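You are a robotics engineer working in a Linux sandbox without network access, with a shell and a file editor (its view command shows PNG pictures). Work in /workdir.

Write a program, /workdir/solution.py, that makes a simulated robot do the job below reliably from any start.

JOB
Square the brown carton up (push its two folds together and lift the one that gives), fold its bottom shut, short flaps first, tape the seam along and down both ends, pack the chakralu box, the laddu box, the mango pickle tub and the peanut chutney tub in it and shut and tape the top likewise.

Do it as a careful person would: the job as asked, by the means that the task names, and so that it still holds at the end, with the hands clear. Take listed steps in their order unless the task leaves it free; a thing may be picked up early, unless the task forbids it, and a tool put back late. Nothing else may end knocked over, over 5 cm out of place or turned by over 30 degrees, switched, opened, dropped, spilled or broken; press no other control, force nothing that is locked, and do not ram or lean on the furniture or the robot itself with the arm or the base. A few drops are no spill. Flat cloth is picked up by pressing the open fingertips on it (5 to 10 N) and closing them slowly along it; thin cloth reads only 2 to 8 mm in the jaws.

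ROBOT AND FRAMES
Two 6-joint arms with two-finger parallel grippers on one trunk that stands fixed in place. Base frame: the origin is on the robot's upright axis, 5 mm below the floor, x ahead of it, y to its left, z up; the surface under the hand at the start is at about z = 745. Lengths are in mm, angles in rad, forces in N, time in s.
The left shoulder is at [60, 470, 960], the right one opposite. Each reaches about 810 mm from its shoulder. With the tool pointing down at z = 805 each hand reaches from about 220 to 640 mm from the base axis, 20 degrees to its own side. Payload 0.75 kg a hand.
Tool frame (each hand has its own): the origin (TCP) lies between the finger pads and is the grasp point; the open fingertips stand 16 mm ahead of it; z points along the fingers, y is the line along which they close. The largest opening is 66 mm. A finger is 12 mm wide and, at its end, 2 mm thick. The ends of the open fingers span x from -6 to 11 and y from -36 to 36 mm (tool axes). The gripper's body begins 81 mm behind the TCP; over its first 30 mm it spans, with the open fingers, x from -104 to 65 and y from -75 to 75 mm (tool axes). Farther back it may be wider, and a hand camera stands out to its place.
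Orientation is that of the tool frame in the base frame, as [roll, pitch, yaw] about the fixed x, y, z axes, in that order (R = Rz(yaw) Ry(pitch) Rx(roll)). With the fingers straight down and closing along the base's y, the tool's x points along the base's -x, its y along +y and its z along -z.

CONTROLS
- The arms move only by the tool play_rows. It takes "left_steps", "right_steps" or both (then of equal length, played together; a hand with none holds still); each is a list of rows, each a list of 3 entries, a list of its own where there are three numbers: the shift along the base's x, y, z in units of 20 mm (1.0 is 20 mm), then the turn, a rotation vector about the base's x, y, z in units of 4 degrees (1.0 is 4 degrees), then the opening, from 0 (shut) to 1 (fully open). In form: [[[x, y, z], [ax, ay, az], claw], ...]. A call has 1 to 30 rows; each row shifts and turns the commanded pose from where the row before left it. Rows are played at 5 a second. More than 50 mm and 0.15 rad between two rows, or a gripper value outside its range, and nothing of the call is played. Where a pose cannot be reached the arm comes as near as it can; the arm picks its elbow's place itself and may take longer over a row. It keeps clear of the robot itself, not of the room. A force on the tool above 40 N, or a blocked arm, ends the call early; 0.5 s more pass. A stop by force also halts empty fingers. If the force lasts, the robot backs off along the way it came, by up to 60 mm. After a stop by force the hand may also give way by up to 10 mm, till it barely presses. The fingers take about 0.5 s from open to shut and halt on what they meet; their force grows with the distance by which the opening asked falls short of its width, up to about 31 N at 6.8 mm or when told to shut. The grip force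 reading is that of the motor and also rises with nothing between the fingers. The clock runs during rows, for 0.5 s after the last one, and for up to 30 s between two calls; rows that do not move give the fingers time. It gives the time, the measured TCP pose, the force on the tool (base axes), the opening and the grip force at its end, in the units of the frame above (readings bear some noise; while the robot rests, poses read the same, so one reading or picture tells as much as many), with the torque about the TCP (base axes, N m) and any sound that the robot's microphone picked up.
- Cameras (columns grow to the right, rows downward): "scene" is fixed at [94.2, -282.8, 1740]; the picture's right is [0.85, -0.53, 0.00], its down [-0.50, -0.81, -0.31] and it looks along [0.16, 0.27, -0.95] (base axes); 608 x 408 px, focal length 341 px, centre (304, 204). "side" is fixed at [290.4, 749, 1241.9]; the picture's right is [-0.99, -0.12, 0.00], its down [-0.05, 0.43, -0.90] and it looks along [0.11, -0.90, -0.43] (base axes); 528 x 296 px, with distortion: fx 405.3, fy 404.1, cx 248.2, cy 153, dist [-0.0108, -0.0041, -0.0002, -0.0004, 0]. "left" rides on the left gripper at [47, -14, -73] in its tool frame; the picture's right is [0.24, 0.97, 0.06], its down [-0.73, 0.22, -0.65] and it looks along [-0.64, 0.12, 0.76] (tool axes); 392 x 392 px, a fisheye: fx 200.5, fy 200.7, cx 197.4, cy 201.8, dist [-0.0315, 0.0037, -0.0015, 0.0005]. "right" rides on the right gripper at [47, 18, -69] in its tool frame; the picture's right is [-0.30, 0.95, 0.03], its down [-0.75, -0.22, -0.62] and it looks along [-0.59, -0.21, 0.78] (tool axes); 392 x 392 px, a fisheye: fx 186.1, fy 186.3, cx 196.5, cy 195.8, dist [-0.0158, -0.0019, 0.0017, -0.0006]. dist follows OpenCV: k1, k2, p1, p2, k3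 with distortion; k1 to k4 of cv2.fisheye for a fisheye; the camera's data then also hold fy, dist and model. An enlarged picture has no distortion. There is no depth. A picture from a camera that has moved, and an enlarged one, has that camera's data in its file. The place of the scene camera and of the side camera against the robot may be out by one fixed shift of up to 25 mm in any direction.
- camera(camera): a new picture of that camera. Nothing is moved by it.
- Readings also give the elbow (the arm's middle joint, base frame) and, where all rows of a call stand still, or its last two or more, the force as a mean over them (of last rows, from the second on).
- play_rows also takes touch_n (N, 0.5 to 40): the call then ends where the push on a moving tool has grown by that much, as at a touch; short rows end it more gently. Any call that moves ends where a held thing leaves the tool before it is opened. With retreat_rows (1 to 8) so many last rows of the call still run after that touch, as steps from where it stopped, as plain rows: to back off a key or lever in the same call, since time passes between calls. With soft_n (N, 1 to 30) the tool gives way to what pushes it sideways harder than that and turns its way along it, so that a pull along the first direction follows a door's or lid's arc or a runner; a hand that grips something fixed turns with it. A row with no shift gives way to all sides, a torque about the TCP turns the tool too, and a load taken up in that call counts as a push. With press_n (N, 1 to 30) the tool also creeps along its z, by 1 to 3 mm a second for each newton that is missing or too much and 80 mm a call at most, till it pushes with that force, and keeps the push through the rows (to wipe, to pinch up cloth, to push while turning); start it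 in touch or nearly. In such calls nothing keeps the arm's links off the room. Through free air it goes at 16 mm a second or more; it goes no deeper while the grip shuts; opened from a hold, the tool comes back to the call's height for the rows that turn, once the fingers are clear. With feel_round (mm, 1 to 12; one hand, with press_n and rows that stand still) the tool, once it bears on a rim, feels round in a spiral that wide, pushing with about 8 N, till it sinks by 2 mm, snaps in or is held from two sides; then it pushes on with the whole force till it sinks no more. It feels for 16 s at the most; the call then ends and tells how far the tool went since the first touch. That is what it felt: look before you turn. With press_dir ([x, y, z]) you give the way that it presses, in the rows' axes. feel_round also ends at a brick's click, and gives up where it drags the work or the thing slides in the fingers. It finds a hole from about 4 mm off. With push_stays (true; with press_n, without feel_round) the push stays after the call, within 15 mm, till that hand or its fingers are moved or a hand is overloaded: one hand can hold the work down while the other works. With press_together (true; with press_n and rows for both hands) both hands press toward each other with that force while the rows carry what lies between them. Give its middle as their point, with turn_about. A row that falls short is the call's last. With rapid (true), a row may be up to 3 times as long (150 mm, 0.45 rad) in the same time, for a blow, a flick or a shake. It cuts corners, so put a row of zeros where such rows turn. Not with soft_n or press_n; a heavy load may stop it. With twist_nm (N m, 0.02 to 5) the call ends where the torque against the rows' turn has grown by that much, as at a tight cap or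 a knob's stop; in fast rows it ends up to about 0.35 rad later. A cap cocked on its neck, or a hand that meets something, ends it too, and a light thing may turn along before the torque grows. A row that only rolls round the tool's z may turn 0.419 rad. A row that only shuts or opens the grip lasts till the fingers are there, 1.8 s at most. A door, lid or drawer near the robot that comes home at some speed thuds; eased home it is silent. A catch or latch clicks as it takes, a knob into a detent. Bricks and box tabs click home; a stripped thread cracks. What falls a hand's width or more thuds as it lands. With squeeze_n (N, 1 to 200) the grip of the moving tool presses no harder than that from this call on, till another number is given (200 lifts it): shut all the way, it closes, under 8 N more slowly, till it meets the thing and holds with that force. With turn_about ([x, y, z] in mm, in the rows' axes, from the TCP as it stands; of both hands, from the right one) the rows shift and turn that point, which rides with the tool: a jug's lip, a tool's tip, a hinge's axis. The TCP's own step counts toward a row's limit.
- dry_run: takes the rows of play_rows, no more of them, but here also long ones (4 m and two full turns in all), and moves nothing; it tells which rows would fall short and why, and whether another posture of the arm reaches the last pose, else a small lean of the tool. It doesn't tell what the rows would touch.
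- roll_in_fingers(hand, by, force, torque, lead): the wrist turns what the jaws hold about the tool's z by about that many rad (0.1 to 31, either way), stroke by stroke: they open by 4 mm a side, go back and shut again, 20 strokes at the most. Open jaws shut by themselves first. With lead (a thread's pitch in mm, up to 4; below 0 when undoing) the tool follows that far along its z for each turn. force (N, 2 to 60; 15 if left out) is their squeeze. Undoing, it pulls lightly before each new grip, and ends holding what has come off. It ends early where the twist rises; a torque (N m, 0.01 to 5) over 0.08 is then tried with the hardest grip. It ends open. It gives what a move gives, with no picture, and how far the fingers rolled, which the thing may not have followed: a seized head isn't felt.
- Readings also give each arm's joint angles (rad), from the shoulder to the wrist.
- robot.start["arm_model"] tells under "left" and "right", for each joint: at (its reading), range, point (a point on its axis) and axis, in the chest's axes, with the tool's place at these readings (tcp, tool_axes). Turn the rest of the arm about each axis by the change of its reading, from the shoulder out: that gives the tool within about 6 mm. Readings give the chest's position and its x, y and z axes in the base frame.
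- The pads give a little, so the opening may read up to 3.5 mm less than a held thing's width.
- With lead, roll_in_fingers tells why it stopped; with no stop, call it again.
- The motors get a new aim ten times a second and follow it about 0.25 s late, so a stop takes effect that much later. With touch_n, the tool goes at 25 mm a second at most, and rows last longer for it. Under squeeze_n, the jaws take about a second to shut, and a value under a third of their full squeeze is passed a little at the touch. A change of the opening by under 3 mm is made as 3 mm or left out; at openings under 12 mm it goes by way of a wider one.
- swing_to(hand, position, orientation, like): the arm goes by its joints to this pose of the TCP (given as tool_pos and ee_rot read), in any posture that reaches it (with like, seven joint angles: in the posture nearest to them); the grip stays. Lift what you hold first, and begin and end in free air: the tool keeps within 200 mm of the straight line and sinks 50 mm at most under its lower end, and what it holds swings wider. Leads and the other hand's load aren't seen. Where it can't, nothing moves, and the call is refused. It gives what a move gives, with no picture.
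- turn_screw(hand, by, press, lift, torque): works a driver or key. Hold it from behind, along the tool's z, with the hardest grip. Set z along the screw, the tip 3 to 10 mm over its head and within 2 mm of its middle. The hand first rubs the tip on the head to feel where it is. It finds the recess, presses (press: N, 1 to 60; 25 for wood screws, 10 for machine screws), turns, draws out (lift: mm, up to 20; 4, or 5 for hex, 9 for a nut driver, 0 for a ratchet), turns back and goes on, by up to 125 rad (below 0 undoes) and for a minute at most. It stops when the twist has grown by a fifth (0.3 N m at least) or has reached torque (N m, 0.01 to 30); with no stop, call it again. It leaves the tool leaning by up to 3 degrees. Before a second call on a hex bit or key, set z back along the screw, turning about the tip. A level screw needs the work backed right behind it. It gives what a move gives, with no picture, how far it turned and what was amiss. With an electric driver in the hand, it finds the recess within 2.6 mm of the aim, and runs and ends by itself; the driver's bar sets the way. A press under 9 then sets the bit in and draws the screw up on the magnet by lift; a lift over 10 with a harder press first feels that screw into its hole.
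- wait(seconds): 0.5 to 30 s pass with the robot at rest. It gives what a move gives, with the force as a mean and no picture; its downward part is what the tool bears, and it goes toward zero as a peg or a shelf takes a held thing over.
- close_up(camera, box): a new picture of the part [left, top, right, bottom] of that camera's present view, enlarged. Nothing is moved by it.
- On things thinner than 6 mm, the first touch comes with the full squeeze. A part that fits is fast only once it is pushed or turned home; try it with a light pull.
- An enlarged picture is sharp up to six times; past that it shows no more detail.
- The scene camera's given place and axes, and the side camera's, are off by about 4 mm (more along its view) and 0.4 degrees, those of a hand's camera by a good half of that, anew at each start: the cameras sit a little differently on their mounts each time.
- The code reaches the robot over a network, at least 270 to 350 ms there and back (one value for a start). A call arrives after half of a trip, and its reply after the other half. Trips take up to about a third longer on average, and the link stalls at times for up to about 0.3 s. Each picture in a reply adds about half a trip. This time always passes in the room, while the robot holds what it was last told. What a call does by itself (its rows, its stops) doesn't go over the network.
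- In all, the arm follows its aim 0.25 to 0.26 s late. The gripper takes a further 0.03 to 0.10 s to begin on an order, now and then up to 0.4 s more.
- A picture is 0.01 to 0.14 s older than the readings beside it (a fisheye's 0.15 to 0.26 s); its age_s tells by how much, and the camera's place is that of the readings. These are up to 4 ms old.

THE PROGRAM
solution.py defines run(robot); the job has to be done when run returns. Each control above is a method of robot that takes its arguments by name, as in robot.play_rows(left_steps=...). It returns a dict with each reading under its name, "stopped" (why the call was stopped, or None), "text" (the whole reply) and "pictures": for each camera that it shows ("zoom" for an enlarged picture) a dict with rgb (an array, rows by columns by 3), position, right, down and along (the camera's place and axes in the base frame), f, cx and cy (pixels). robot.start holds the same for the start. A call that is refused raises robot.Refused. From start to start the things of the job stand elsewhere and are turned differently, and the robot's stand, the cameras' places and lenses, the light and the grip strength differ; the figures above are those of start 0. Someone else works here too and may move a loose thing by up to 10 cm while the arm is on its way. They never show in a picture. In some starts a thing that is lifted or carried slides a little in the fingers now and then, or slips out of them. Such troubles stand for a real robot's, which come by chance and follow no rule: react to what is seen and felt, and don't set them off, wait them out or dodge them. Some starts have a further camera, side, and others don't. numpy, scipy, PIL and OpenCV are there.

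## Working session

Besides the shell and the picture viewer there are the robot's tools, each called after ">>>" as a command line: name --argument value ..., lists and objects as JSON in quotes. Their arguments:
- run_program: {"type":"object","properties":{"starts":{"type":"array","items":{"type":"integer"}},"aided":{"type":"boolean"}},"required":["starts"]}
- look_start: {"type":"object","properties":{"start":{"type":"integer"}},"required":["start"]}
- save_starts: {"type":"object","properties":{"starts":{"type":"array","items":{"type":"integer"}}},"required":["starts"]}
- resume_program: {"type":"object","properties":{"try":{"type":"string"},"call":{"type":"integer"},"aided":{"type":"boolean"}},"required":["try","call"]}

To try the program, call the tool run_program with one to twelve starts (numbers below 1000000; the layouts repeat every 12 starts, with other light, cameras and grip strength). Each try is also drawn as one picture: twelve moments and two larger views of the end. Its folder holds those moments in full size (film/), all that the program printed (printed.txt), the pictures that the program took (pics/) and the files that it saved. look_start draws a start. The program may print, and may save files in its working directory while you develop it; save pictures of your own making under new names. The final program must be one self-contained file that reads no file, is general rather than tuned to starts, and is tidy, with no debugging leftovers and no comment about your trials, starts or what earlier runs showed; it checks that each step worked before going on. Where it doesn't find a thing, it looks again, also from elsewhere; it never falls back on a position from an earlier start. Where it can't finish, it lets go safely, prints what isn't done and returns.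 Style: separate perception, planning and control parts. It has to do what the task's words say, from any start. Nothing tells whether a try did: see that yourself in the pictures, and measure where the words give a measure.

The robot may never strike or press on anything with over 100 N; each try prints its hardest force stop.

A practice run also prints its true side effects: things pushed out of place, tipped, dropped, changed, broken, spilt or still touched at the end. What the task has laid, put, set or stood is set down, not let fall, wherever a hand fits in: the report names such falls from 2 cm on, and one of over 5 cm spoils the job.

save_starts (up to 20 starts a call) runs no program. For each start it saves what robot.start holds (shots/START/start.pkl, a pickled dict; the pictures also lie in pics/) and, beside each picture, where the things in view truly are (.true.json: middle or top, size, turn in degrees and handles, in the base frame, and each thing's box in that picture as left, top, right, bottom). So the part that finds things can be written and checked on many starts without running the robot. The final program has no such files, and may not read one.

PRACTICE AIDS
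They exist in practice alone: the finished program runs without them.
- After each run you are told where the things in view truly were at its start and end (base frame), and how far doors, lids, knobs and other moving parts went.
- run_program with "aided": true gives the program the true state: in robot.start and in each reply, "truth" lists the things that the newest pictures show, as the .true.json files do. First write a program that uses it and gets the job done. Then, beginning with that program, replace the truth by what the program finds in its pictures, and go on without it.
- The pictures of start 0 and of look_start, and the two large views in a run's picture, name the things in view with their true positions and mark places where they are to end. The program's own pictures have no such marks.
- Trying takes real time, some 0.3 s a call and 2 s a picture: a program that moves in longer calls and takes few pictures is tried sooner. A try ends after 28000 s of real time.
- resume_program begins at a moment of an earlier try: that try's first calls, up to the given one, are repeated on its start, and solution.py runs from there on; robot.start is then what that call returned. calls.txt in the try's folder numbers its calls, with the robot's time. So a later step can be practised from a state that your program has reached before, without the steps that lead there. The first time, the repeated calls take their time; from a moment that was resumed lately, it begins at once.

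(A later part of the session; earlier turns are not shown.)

```bash
cd /workdir && cat src/kin.py src/cam.py src/model.py src/things.py
```

```text
import collections
import itertools
import math
import numpy as np
import cv2
from scipy.spatial.transform import Rotation

HANDS = ('left', 'right')
UP = np.array([0.0, 0.0, 1.0])


def vec(*a):
    return np.array(a, float)


def unit(v):
    v = np.asarray(v, float)
    return v / np.linalg.norm(v)


def rot(axis, deg):
    return Rotation.from_rotvec(unit(axis) * math.radians(deg)).as_matrix()


def rotvec(R):
    return Rotation.from_matrix(R).as_rotvec()


def from_rotvec(w):
    return Rotation.from_rotvec(w).as_matrix()


def tool_axes(pointing, closing):
    z = unit(pointing)
    y = unit(np.asarray(closing, float) - z * np.dot(z, closing))
    return np.column_stack([np.cross(y, z), y, z])


def _ry(a):
    c, s = math.cos(a), math.sin(a)
    return np.array([[c, 0, s], [0, 1, 0], [-s, 0, c]])


def _rz(a):
    c, s = math.cos(a), math.sin(a)
    return np.array([[c, -s, 0], [s, c, 0], [0, 0, 1]])


class Arm:
    UPPER, CRANK, FORE, HAND = 305.9, 0.1965, 300.0, 200.0
    LOW = np.array([-3.054, -1.815, 0.035, -3.054, -1.832, -3.054])
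    HIGH = np.array([3.054, 1.221, 3.106, 3.054, 2.199, 3.054])

    def __init__(self, hand):
        self.side = 1.0 if hand == 'left' else -1.0
        self.shoulder = vec(60, 470 * self.side, 959.8)
        s = -self.side
        self.signs = vec(s, 1, 1, s, 1, s)

    def chain(self, q):
        a = np.asarray(q) * self.signs
        R1 = _rz(a[0])
        elbow = self.shoulder + R1 @ _ry(a[1] + self.CRANK)[:, 2] * self.UPPER
        R3 = R1 @ _ry(a[1] + a[2])
        wrist = elbow + R3[:, 2] * self.FORE
        R4 = R3 @ _rz(a[3])
        R = R4 @ _ry(a[4]) @ _rz(a[5])
        points = [self.shoulder, self.shoulder, elbow, wrist, wrist, wrist]
        axes = np.array([UP, R1[:, 1], R1[:, 1], R3[:, 2], R4[:, 1], R[:, 2]]) * self.signs[:, None]
        return wrist + R[:, 2] * self.HAND, R, np.array(points), axes

    def frames(self, q):
        """Tool places, tool axes and elbow places for many postures at once."""
        a = q * self.signs
        upper = Rotation.from_euler('ZY', np.column_stack([a[:, 0], a[:, 1] + self.CRANK]))
        fore = Rotation.from_euler('ZY', np.column_stack([a[:, 0], a[:, 1] + a[:, 2]]))
        R = (fore * Rotation.from_euler('ZYZ', a[:, 3:])).as_matrix()
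        elbow = self.shoulder + upper.apply(UP * self.UPPER)
        return elbow + fore.apply(UP * self.FORE) + R[:, :, 2] * self.HAND, R, elbow

    def fk(self, q):
        return self.chain(q)[:2]

    def jacobian(self, q):
        p, _, points, axes = self.chain(q)
        return np.vstack([np.cross(axes, p - points).T, axes.T])

    def gravity(self, q):
        """Torque (N m) of the arm's own weight about each joint."""
        _, R, points, axes = self.chain(q)
        torque = np.zeros(6)
        for weight, centre, n in ((7.85, (points[1] + 2 * points[2]) / 3, 2), (6.87, (points[2] + points[3]) / 2, 3), (8.83, points[3] + R @ vec(-12, 0, 90), 6)):
            torque[:n] += (np.cross(centre - points, -UP * weight / 1000) * axes).sum(1)[:n]
        return torque

    def carrying(self, q, centre, weight):
        """Torque (N m) about each joint of a weight (N) at this place in the tool's frame."""
        p, R, points, axes = self.chain(q)
        return (np.cross(p + R @ centre - points, -UP * weight / 1000) * axes).sum(1)

    def solutions(self, p, R):
        w = p - R[:, 2] * self.HAND - self.shoulder
        d = np.linalg.norm(w)
        c = (d * d - self.UPPER ** 2 - self.FORE ** 2) / (2 * self.UPPER * self.FORE)
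        if abs(c) > 1:
            return []
        bend = math.acos(c)
        a0 = math.atan2(w[1], w[0])
        lean = math.atan2(math.hypot(w[0], w[1]), w[2]) - math.atan2(self.FORE * math.sin(bend), self.UPPER + self.FORE * c)
        a1, a2 = lean - self.CRANK, bend + self.CRANK
        M = (_rz(a0) @ _ry(a1 + a2)).T @ R
        out = []
        for s in (1, -1):
            a4 = s * math.acos(np.clip(M[2, 2], -1, 1))
            out.append(vec(a0, a1, a2, math.atan2(s * M[1, 2], s * M[0, 2]), a4, math.atan2(s * M[2, 1], -s * M[2, 0])) * self.signs)
        return out

    def margin(self, q):
        return float(min((q - self.LOW).min(), (self.HIGH - q).min()))

    def ik(self, p, R, near):
        sols = self.solutions(p, R)
        if not sols:
            return None
        sols = [near + (q - near + np.pi) % (2 * np.pi) - np.pi for q in sols]
        return min(sols, key=lambda q: np.abs(q - near).sum())


def joints_of(reply, hand):
    return np.delete(np.array(reply[hand + '_joint angles'], float), 2)


def pose_of(reply, hand):
    return np.array(reply[hand + '_tool_pos'], float), Rotation.from_euler('xyz', reply[hand + '_ee_rot']).as_matrix()
class View:
    def __init__(self, pic):
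        self.rgb = pic.get('rgb')
        self.origin = np.array(pic['position'], float)
        u, _, vt = np.linalg.svd(np.column_stack([pic['right'], pic['down'], pic['along']]))
        self.axes = u @ vt
        self.f = vec(pic['f'], pic.get('fy', pic['f']))
        self.c = vec(pic['cx'], pic['cy'])
        self.model = pic.get('model')
        self.dist = np.array(pic.get('dist', []), float)

    def project(self, points):
        d = (np.asarray(points, float) - self.origin) @ self.axes
        k = self.dist
        if self.model == 'fisheye':
            r = np.maximum(np.hypot(d[..., 0], d[..., 1]), 1e-9)
            t = np.arctan2(r, d[..., 2])
            t2 = t * t
            xy = d[..., :2] * (t * (1 + t2 * (k[0] + t2 * (k[1] + t2 * (k[2] + t2 * k[3])))) / r)[..., None]
        else:
            xy = d[..., :2] / np.maximum(d[..., 2:], 1e-3)
            if len(k):
                r2 = np.minimum((xy ** 2).sum(-1, keepdims=True), 2.0)
                xy = xy * (1 + r2 * (k[0] + r2 * k[1]))
        return xy * self.f + self.c

    def rays(self, pixels):
        xy = (np.asarray(pixels, float) - self.c) / self.f
        k = self.dist
        if self.model == 'fisheye':
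            r = np.maximum(np.linalg.norm(xy, axis=-1, keepdims=True), 1e-9)
            t = r.copy()
            for _ in range(6):
                t2 = t * t
                t = r / (1 + t2 * (k[0] + t2 * (k[1] + t2 * (k[2] + t2 * k[3]))))
            d = np.concatenate([xy / r * np.sin(t), np.cos(t)], -1)
        else:
            if len(k):
                r2 = (xy ** 2).sum(-1, keepdims=True)
                xy = xy / (1 + r2 * (k[0] + r2 * k[1]))
            d = np.concatenate([xy, np.ones_like(xy[..., :1])], -1)
            d /= np.linalg.norm(d, axis=-1, keepdims=True)
        return d @ self.axes.T

    def on_level(self, pixels, z):
        d = self.rays(pixels)
        return self.origin + d * ((z - self.origin[2]) / d[..., 2:])
LENGTH, WIDTH, CARD, FLAP, SLOT = 220.0, 150.0, 3.6, 76.0, 3.0
LONG_HINGE, SHORT_HINGE = 50.5, 46.5


def carton_panels(skew, flaps):
    """Panels (centre, axes, half sizes) in the carton's frame: x along the long walls, z towards the bottom.
    Walls go round as long, short, long, short; flaps[0] are those at the +z end, flaps[1] those at the -z end."""
    c, s = math.cos(math.radians(skew)), math.sin(math.radians(skew))
    a, b = vec(LENGTH, 0, 0), vec(WIDTH * c, WIDTH * s, 0)
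    corners = [(-a - b) / 2, (a - b) / 2, (a + b) / 2, (b - a) / 2]
    walls, ends = [], [[], []]
    for k in range(4):
        p, q = corners[k], corners[(k + 1) % 4]
        size = WIDTH if k % 2 else LENGTH
        along = (q - p) / size
        out = vec(along[1], -along[0], 0)
        middle = (p + q) / 2 + out * CARD / 2
        hinge = SHORT_HINGE if k % 2 else LONG_HINGE
        walls.append((middle, np.column_stack([along, UP, out]), vec(size / 2, hinge, CARD / 2)))
        for e, sign in enumerate((1, -1)):
            t = math.radians(flaps[e][k])
            span = sign * UP * math.cos(t) - out * math.sin(t)
            face = sign * UP * math.sin(t) + out * math.cos(t)
            ends[e].append((middle + sign * hinge * UP + span * FLAP / 2, np.column_stack([along, span, face]), vec(size / 2 - SLOT, FLAP / 2, CARD / 2)))
    return tuple(np.array(x) for x in zip(*(walls + ends[0] + ends[1])))


def first_hit(origin, dirs, boxes):
    """Distance along each ray to the nearest box, and that box's number."""
    centre, axes, half = boxes
    o = np.einsum('bi,bij->bj', origin - centre, axes)
    d = np.einsum('ni,bij->nbj', dirs, axes)
    d = np.where(np.abs(d) < 1e-9, 1e-9, d)
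    t0, t1 = (-half - o) / d, (half - o) / d
    near, far = np.minimum(t0, t1).max(-1), np.maximum(t0, t1).min(-1)
    t = np.where((near <= far) & (far > 0), near, np.inf)
    return t.min(1), t.argmin(1)


def edge_samples(half, step):
    """Points along the long edges of every panel: panel number, place and direction in the panel's frame."""
    index, place, direction = [], [], []
    for k, h in enumerate(half):
        for a in (0, 1):
            n = max(2, int(2 * h[a] / step))
            for t in (np.arange(n) + 0.5) / n * 2 - 1:
                for side in (-1, 1):
                    for face in (-1, 1):
                        p = vec(0, 0, face)
                        p[a], p[1 - a] = t, side
                        index.append(k)
                        place.append(p * h)
                        direction.append(np.eye(3)[a])
    return np.array(index), np.array(place), np.array(direction)


def sample(image, uv):
    uv = np.asarray(uv, np.float32) - 0.5
    return cv2.remap(image, uv[..., 0], uv[..., 1], cv2.INTER_LINEAR, borderMode=cv2.BORDER_CONSTANT)
class Frame:
    """A place with three axes."""
    TIP = vec(2.5, 0, 16)

    def __init__(self, origin, axes):
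        self.origin, self.axes = np.asarray(origin, float), np.asarray(axes, float)

    @property
    def yaw(self):
        return math.degrees(math.atan2(self.axes[1, 0], self.axes[0, 0]))

    def point(self, p):
        return self.origin + np.asarray(p, float) @ self.axes.T

    def local(self, p):
        return (p - self.origin) @ self.axes

    def shifted(self, by):
        return Frame(self.origin + by, self.axes)

    def boxes(self, boxes):
        return self.point(boxes[0]), self.axes @ boxes[1], boxes[2]

    def tool(self, tip, pointing, closing, grip=0.0):
        """The tool's pose with the middle of its fingertips at this place of the frame."""
        R = self.axes @ tool_axes(pointing, closing)
        return self.point(tip) - R @ self.TIP, R, grip


class Carton(Frame):
    def __init__(self, origin, axes, skew=90.0, flaps=((0,) * 4,) * 2):
        super().__init__(origin, axes)
        self.skew, self.flaps = skew, np.array(flaps, float)

    def solids(self):
        return self.boxes(carton_panels(self.skew, self.flaps))

    def flipped(self):
        """The same carton, told from its other end."""
        return Carton(self.origin, self.axes @ rot((1, 0, 0), 180), 180 - self.skew, self.flaps[::-1][:, [2, 1, 0, 3]])

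    def upright(self):
        return Frame(self.origin, rot(UP, self.yaw))


class Good(Frame):
    """A box or a tub; its x runs along a box's length."""

    def __init__(self, origin, yaw, size, is_round):
        super().__init__(origin, rot(UP, yaw))
        self.size, self.is_round = np.asarray(size, float), is_round

    def solids(self):
        return box(self.origin, self.axes, self.size / 2)


class Gun(Frame):
    """The tape gun: x towards its nose, z up as it lies."""
    GRIP, ROLLER, ROLL, MASS = vec(-56, -17.5, -8), vec(141.5, -50.5, 2), vec(37, 8.5, 0), vec(20, 0, -3)
    HELD = tool_axes((-0.14, 0, -1), (0, -1, 0))
    HALF_HEIGHT, WEIGHT = 29.0, 2.5

    @classmethod
    def balls(cls):
        handle = [(x, -17.5, 0, 19) for x in (-140, -115, -90, -65, -40)]
        roll = [(*(cls.ROLL + rot(UP, a) @ vec(28, 0, 0)), 33) for a in range(0, 360, 60)]
        nose = [(x, y, z, r) for x, y, r in ((141.5, -50.5, 13), (122, -38, 16), (100, -26, 20)) for z in (-16, 0, 16)]
        return np.array(handle + roll + nose, float)

    @classmethod
    def feet(cls):
        """The points on which it can rest."""
        return np.array([c * vec(1, 1, 0) + rot(UP, a) @ vec(r, 0, z) for c, r, z in ((cls.ROLLER, 12, -29), (cls.ROLL, 54, -26)) for a in range(0, 360, 20)])

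    def solids(self):
        parts = [((-85, -17.5, 0), 0, (68, 11, 17)), (self.ROLL, 0, (50, 50, 29)), (self.ROLL, 45, (45, 45, 29)), ((118, -36, 0), -32, (42, 18, 29))]
        return self.boxes(join(*[box(c, rot(UP, a), h) for c, a, h in parts]))
```

```bash
cd /workdir && cat src/plan.py src/ctl.py
```

```text
def box(centre, axes, half):
    return np.asarray(centre, float)[None], np.asarray(axes, float)[None], np.asarray(half, float)[None]


def join(*groups):
    return tuple(np.concatenate(x) for x in zip(*groups))


def box_distance(points, boxes):
    """Signed distance from each point to the nearest of the boxes."""
    centre, axes, half = boxes
    d = np.abs((points @ axes.transpose(1, 0, 2).reshape(3, -1)).reshape(points.shape[:-1] + (-1, 3)) - np.einsum('bi,bij->bj', centre, axes)) - half
    return (np.linalg.norm(np.maximum(d, 0), axis=-1) + np.minimum(d.max(-1), 0)).min(-1)


def gripper_balls(side, width):
    """The gripper as balls (x, y, z, radius) in the tool's frame."""
    fingers = ((12, 0, 5, 3.5, 1.5), (3, -3, 8, 5, 3.5), (-10, -6, 10, 7, 6.5), (-26, -9, 12, 10.5, 10), (-46, -14, 16, 14.5, 14), (-66, -14, 16, 14.5, 14))
    balls = [(x, s * (width / 2 + y), z, r) for z, x0, x1, r, y in fingers for x in (x0, x1) for s in (-1, 1)]
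    balls += [(x, y, -87, 16) for x in (-14, 14) for y in (-61, -37, -12, 12, 37, 61)]
    balls += [(x, y, z, 17) for x, z in ((-97, -112), (-76, -121)) for y in (-8, 8)]
    balls += [(50, -16 * side, -77, 16), (-48, 0, -125, 18), (0, 0, -120, 33), (0, 0, -155, 35), (0, 0, -195, 35)]
    return np.array(balls, float)


Choice = collections.namedtuple('Choice', 'score option path gap ease poses')


class Room:
    """What the arms have to keep clear of, and ways round it."""
    MARGIN = 14.0

    def __init__(self, hands):
        self.hands = hands
        self.things = {'base': box((0, 0, 740), np.eye(3), (188, 700, 95))}
        self.random = np.random.default_rng(0)

    @staticmethod
    def body(hand, q, grip=None):
        """Centres (postures x balls x 3) and radii of the balls that make up an arm and its load."""
        tcp, R, elbow = hand.arm.frames(np.atleast_2d(q))
        balls = np.vstack([gripper_balls(hand.arm.side, max(hand.width, 66 * hand.grip) if grip is None else 66 * grip), hand.cargo])
        wrist = tcp - R[:, :, 2] * Arm.HAND
        links = [wrist + (elbow - wrist) * t for t in (0.12, 0.26, 0.4, 0.55, 0.7, 0.85, 1.0)] + [elbow + (hand.arm.shoulder - elbow) * t for t in (0.2, 0.4)]
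        centres = np.concatenate([tcp[:, None] + balls[:, :3] @ R.transpose(0, 2, 1), np.stack(links, 1)], 1)
        return centres + hand.base, np.r_[balls[:, 3], [40.0] * len(links)]

    def gaps(self, hand, q, skip=(), grip=None, other=None):
        """Distances (postures x things) to the things not skipped and to the other arm."""
        centres, radii = self.body(hand, q, grip)
        gaps = [box_distance(centres, b) for name, b in self.things.items() if name not in skip]
        if 'arm' not in skip:
            mate = self.hands[hand is self.hands[0]]
            there, sizes = self.body(mate, mate.aim if other is None else other)
            square = (centres ** 2).sum(-1)[:, :, None] + (there ** 2).sum(-1)[:, None] - 2 * centres @ there.transpose(0, 2, 1)
            gaps.append((np.sqrt(np.maximum(square, 0)) - sizes).min(-1) - 8)
        gaps = [(gap - radii).min(-1) for gap in gaps]
        if hand.level:
            gaps.append(55 - 100 * np.abs(hand.arm.frames(np.atleast_2d(q))[1][:, 2, 2]))
        return np.column_stack(gaps)

    def clearance(self, *what, **how):
        return self.gaps(*what, **how).min(1)

    def follow(self, hand, poses, q):
        """Joint angles along straight moves through the poses, or None if the arm cannot make them."""
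        path = [q]
        for a, b in zip(poses, poses[1:]):
            w = rotvec(b[1] @ a[1].T)
            n = max(1, math.ceil(max(np.linalg.norm(b[0] - a[0]) / 20, np.linalg.norm(w) / 0.1)))
            for k in range(1, n + 1):
                q = hand.solve(a[0] + (b[0] - a[0]) * k / n, from_rotvec(w * k / n) @ a[1], path[-1])
                if q is None or np.abs(q - path[-1]).max() > 0.45 or abs(q[4]) < 0.12:
                    return None
                path.append(q)

    def postures(self, hand, poses):
        """Every way for the arm to pass through the poses."""
        first = [q for q in hand.arm.solutions(poses[0][0] - hand.base, poses[0][1]) if hand.arm.margin(q - hand.offset) > 0.05]
        return [path for path in (self.follow(hand, poses, q) for q in first) if path is not None]

    def choose(self, hand, build, options, skip=('carton',), judge=None):
        """Of the options (arguments of build, with their costs) the one whose poses the arm passes best, and its way through them."""
        best = None
        for option, cost in sorted(options.items(), key=lambda item: item[1]):
            if best and best[0] > 22 - cost:
                break
            poses = build(*option)
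            for path in self.postures(hand, poses):
                grip = poses[0][2]
                gap = judge(path) if judge else min(self.clearance(hand, path, skip + ('arm',), grip).min(), self.clearance(hand, path[0], (), grip).min())
                ease = min(0.35, min(hand.arm.margin(q) for q in path), np.abs(path[:, 4]).min(), path[:, 2].min() - 0.6)
                score = min(gap, 12) + 30 * ease - 0.5 * np.abs(path[0] - hand.aim).sum() - cost
                if best is None or score > best[0]:
                    best = Choice(score, option, path, gap, ease, poses)
        if best is None:
            raise Failed('the %s hand cannot reach %s' % (hand.name, np.round(poses[-1][0])))
        log('choose', hand.name, best[1], 'gap %.0f ease %.2f' % best[3:5], np.degrees(best[2][0]).round(), np.degrees(best[2][-1]).round(), nearest(self, hand, best[2], skip) if best[3] < 8 else '')
        return best

    def route(self, hand, goal):
        """Corners of a free way through the joints' space from the present aim to the goal."""
        start = hand.aim
        ends = np.minimum(self.gaps(hand, np.array([start, goal])) - 1.0, self.MARGIN)
        weight = vec(600, 600, 450, 200, 220, 120)

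        def free(a, b):
            q = np.linspace(a, b, 2 + int(np.linalg.norm((b - a) * weight) / 15))
            near = np.array([np.linalg.norm((q - end) * weight, axis=1) for end in (start, goal)])
            need = np.minimum((ends[:, None] + 0.1 * near[..., None]).min(0), self.MARGIN)
            return all((self.gaps(hand, q[k::3]) >= need[k::3]).all() for k in range(min(3, len(q))))

        def shorten(path):
            out = [path[0]]
            while len(path) > 1:
                k = next((k for k in range(len(path) - 1, 1, -1) if free(path[0], path[k])), 1)
                path = path[k:]
                out.append(path[0])
            return out

        if free(start, goal):
            return [goal]
        low = np.maximum(np.minimum(start, goal) - vec(0.5, 0.8, 0.6, 0.5, 0.6, 0.4), np.maximum(Arm.LOW + 0.12, vec(-9, -0.9, 0.5, -9, -9, -9)))
        high = np.minimum(np.maximum(start, goal) + vec(0.3, 0.1, 0.6, 0.5, 0.6, 0.4), np.minimum(Arm.HIGH - 0.12, vec(9, 9, 2.6, 9, 9, 9)))
        trees = [[(start, None)], [(goal, None)]]
        for _ in range(600):
            target = self.random.uniform(low, high)
            reached = 0
            for tree in trees:
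                node = min(tree, key=lambda n: np.linalg.norm((n[0] - target) * weight))
                for part in (1.0, 0.4, 0.15):
                    q = node[0] + (target - node[0]) * part
                    if free(node[0], q):
                        tree.append((q, node))
                        reached += part == 1.0
                        break
            if reached == 2:
                halves = [[], []]
                for half, tree in zip(halves, trees):
                    node = tree[-1]
                    while node:
                        half.append(node[0])
                        node = node[1]
                path = shorten(halves[0][::-1] + halves[1][1:])
                for _ in range(2):
                    path = shorten([a + (b - a) * k / 4 for a, b in zip(path, path[1:]) for k in range(4)] + [path[-1]])[::-1]
                return path[1:]
        raise Failed('no free way for the %s arm' % hand.name)
class Failed(Exception):
    pass


class Hand:
    """One arm: its calibration, the aim in true joint angles, and the pose that the robot was last given."""
    FRICTION = np.radians([0.17, 0.48, 0.42, 0.16, 0.29, 0.18])
    FRICTION_PER_NM = np.radians([0.0, 0.093, 0.0, 0.1, 0.0, 0.0])
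    SAG_PER_NM = np.radians([0.0, 0.175, 0.125, 0.52, 0.25, 0.9])
    GIVE_PER_NM = np.radians([0.45, 0.55, 0.42, 1.7, 0.9, 3.0])

    def __init__(self, name, reply):
        self.name = name
        self.arm = Arm(name)
        self.offset = np.zeros(6)
        self.base = np.zeros(3)
        self.lens = np.zeros(6)
        self.load = np.zeros(3), 0.0
        self.cargo = np.zeros((0, 4))
        self.level = False
        self.read(reply)
        self.aim = self.joints.copy()
        self.told = self.arm.fk(self.joints - 0.77 * self.SAG_PER_NM * self.arm.gravity(self.joints))
        self.grip = min(1.0, self.width / 66.0)
        self.slack = np.zeros(6)
        self.bias = np.zeros(6)

    def read(self, reply):
        self.joints = joints_of(reply, self.name)
        fine = self.arm.ik(*pose_of(reply, self.name), self.joints)
        if fine is not None and np.abs(fine - self.joints).max() < 0.01:
            self.joints = fine
        self.width = reply[self.name + '_gripper_width']
        self.force = np.array(reply.get(self.name + '_mean force', reply[self.name + '_ft_force']), float)

    def place(self, q):
        p, R = self.arm.fk(q)
        return p + self.base, R

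    def solve(self, p, R, near=None):
        q = self.arm.ik(p - self.base, R, self.aim if near is None else near)
        return None if q is None or self.arm.margin(q - self.offset) < 0.03 else q

    @property
    def pose(self):
        return self.place(self.joints + self.offset)

    @property
    def goal(self):
        return self.place(self.aim)

    def against(self, q, point, force):
        """Joint angles to aim at, so that the arm stands at q while this force acts on it at the point."""
        _, _, points, axes = self.arm.chain(q)
        return q - self.GIVE_PER_NM * (np.cross(point - self.base - points, force / 1000) * axes).sum(1)

    def command(self, q):
        self.slack = np.clip(self.slack + (q - self.aim) / math.radians(0.12), -1, 1)
        self.aim = q
        own, carried = self.arm.gravity(q), self.arm.carrying(q, *self.load)
        friction = self.FRICTION + self.FRICTION_PER_NM * np.abs(own + carried)
        return self.arm.fk(q - self.offset + friction * self.slack - self.SAG_PER_NM * own - self.GIVE_PER_NM * carried - self.bias)


class Rig:
    ROWS = 30

    def __init__(self, robot):
        self.robot = robot
        self.left, self.right = self.hands = [Hand(h, robot.start) for h in HANDS]
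        self.room = Room(self.hands)

    def read(self, reply):
        self.last = reply
        for hand in self.hands:
            hand.read(reply)

    def wait(self, seconds=0.5):
        self.read(self.robot.wait(seconds=seconds))

    def play(self, paths, **options):
        """Plays lists of (true joint angles, grip), one list a hand. True if it ran to its end."""
        count = max(len(path) for path in paths.values())
        rows = {hand: [] for hand in paths}
        for i in range(count):
            steps = {}
            for hand, path in paths.items():
                q, hand.grip = path[min(i, len(path) - 1)]
                p, R = hand.command(q)
                steps[hand] = p - hand.told[0], rotvec(R @ hand.told[1].T)
                hand.told = p, R
            parts = max(1, math.ceil(max(max(np.linalg.norm(d) / 48, np.linalg.norm(w) / 0.145) for d, w in steps.values())))
            for hand, (d, w) in steps.items():
                rows[hand] += [[(d / 20 / parts).tolist(), (np.degrees(w) / 4 / parts).tolist(), float(hand.grip)]] * parts
        total = len(next(iter(rows.values())))
        size = math.ceil(total / math.ceil(total / self.ROWS))
        for i in range(0, total, size):
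            self.read(self.robot.play_rows(**{hand.name + '_steps': r[i:i + size] for hand, r in rows.items()}, **options))
            if self.last['stopped'] or 'out of reach' in self.last['text']:
                for hand in paths:
                    hand.told = pose_of(self.last, hand.name)
                    hand.aim = hand.joints + hand.offset
                return False
        return True

    def trace(self, ways, speed=120.0, turn=30.0, **options):
        """Moves the tools on straight lines through way points (place, axes[, grip]); the hands pass their points together."""
        paths = {hand: [] for hand in ways}
        state = {hand: (*hand.goal, hand.grip, hand.aim) for hand in ways}
        for i in range(max(len(w) for w in ways.values())):
            ends = {hand: w[min(i, len(w) - 1)] for hand, w in ways.items()}
            n = max(max(np.linalg.norm(e[0] - state[h][0]) / speed, np.degrees(np.linalg.norm(rotvec(e[1] @ state[h][1].T))) / turn) for h, e in ends.items())
            n = max(1, math.ceil(5 * n - 0.01))
            for hand, end in ends.items():
                p, R, grip, q = state[hand]
                grip = end[2] if len(end) > 2 else grip
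                w = rotvec(end[1] @ R.T)
                for k in range(1, n + 1):
                    q = hand.solve(p + (end[0] - p) * k / n, from_rotvec(w * k / n) @ R, q)
                    if q is None:
                        raise Failed('the %s hand cannot reach %s' % (hand.name, np.round(end[0])))
                    paths[hand].append((q, grip))
                state[hand] = end[0], end[1], grip, q
        return self.play(paths, **options)

    def move(self, goals, **options):
        return self.trace({hand: [g] for hand, g in goals.items()}, **options)

    def swing(self, goals, rate=6.0):
        """Moves by the joints to the given joint angles."""
        n = max(2, math.ceil(max(np.degrees(np.abs(q - hand.aim) * vec(1.8, 1.8, 1.4, 1, 1, 1)).max() for hand, q in goals.items()) / rate))
        return self.play({hand: [(hand.aim + (q - hand.aim) * k / n, hand.grip) for k in range(1, n + 1)] for hand, q in goals.items()})

    def travel(self, hand, goal, rate=6.0):
        """Takes one arm to the given joint angles by a free way."""
        path, last = [], hand.aim
        for q in self.room.route(hand, goal):
            n = max(2, math.ceil(np.degrees(np.abs(q - last) * vec(1.8, 1.8, 1.4, 1, 1, 1)).max() / rate))
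            path += [last + (q - last) * k / n for k in range(1, n + 1)]
            last = q
        while path:
            straight = [abs(q[4]) < 0.2 or q[2] < 0.4 for q in path]
            n = next((k for k, s in enumerate(straight) if s != straight[0]), len(path))
            if straight[0]:
                n = min(n + 1, len(path))
                done = self.leap(hand, path[n - 1])
            else:
                done = self.play({hand: [(q, hand.grip) for q in path[:n]]})
            if not done or np.abs(hand.joints + hand.offset - path[n - 1]).max() > 0.3:
                raise Failed('the %s arm was stopped on its way' % hand.name)
            path = path[n:]

    def leap(self, hand, q):
        """Passes a straight wrist or elbow, where rows would not tell the joints which way to go."""
        p, R = hand.command(q)
        self.read(self.robot.swing_to(hand=hand.name, position=p.tolist(), orientation=Rotation.from_matrix(R).as_euler('xyz').tolist(), like=np.insert(q - hand.offset, 2, 0.0).tolist()))
        hand.told = p, R
        return not self.last['stopped']

    def begin(self, hand, build, options, **how):
        """Picks the best of the options, goes to the first of its poses and returns it."""
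        choice = self.room.choose(hand, build, options, **how)
        if choice.poses[0][2] != hand.grip:
            self.jaws({hand: choice.poses[0][2]})
        self.travel(hand, choice.path[0])
        return choice.option

    def park(self, hand):
        self.travel(hand, np.radians([10, -25, 110, 0, 75, 0]))

    def arrive(self, goals, within=1.0, tries=3, **options):
        """In free air: moves to the goals, and makes the same move again, corrected, till the tools do get there."""
        start = {hand: hand.goal for hand in goals}
        self.move(goals, **options)
        for _ in range(tries - 1):
            off = [h for h in goals if np.linalg.norm(h.pose[0] - h.goal[0]) > within]
            if not off:
                return
            for hand in off:
                hand.bias = hand.bias + np.clip(hand.joints + hand.offset - hand.aim, -0.03, 0.03)
            self.trace({hand: [start[hand], start[hand], goals[hand]] for hand in off}, **options)

    def jaws(self, grips, **options):
        return self.play({hand: [(hand.aim, g)] * 3 for hand, g in grips.items()}, **options)


DOWN = tool_axes((0, 0, -1), (0, 1, 0))
```

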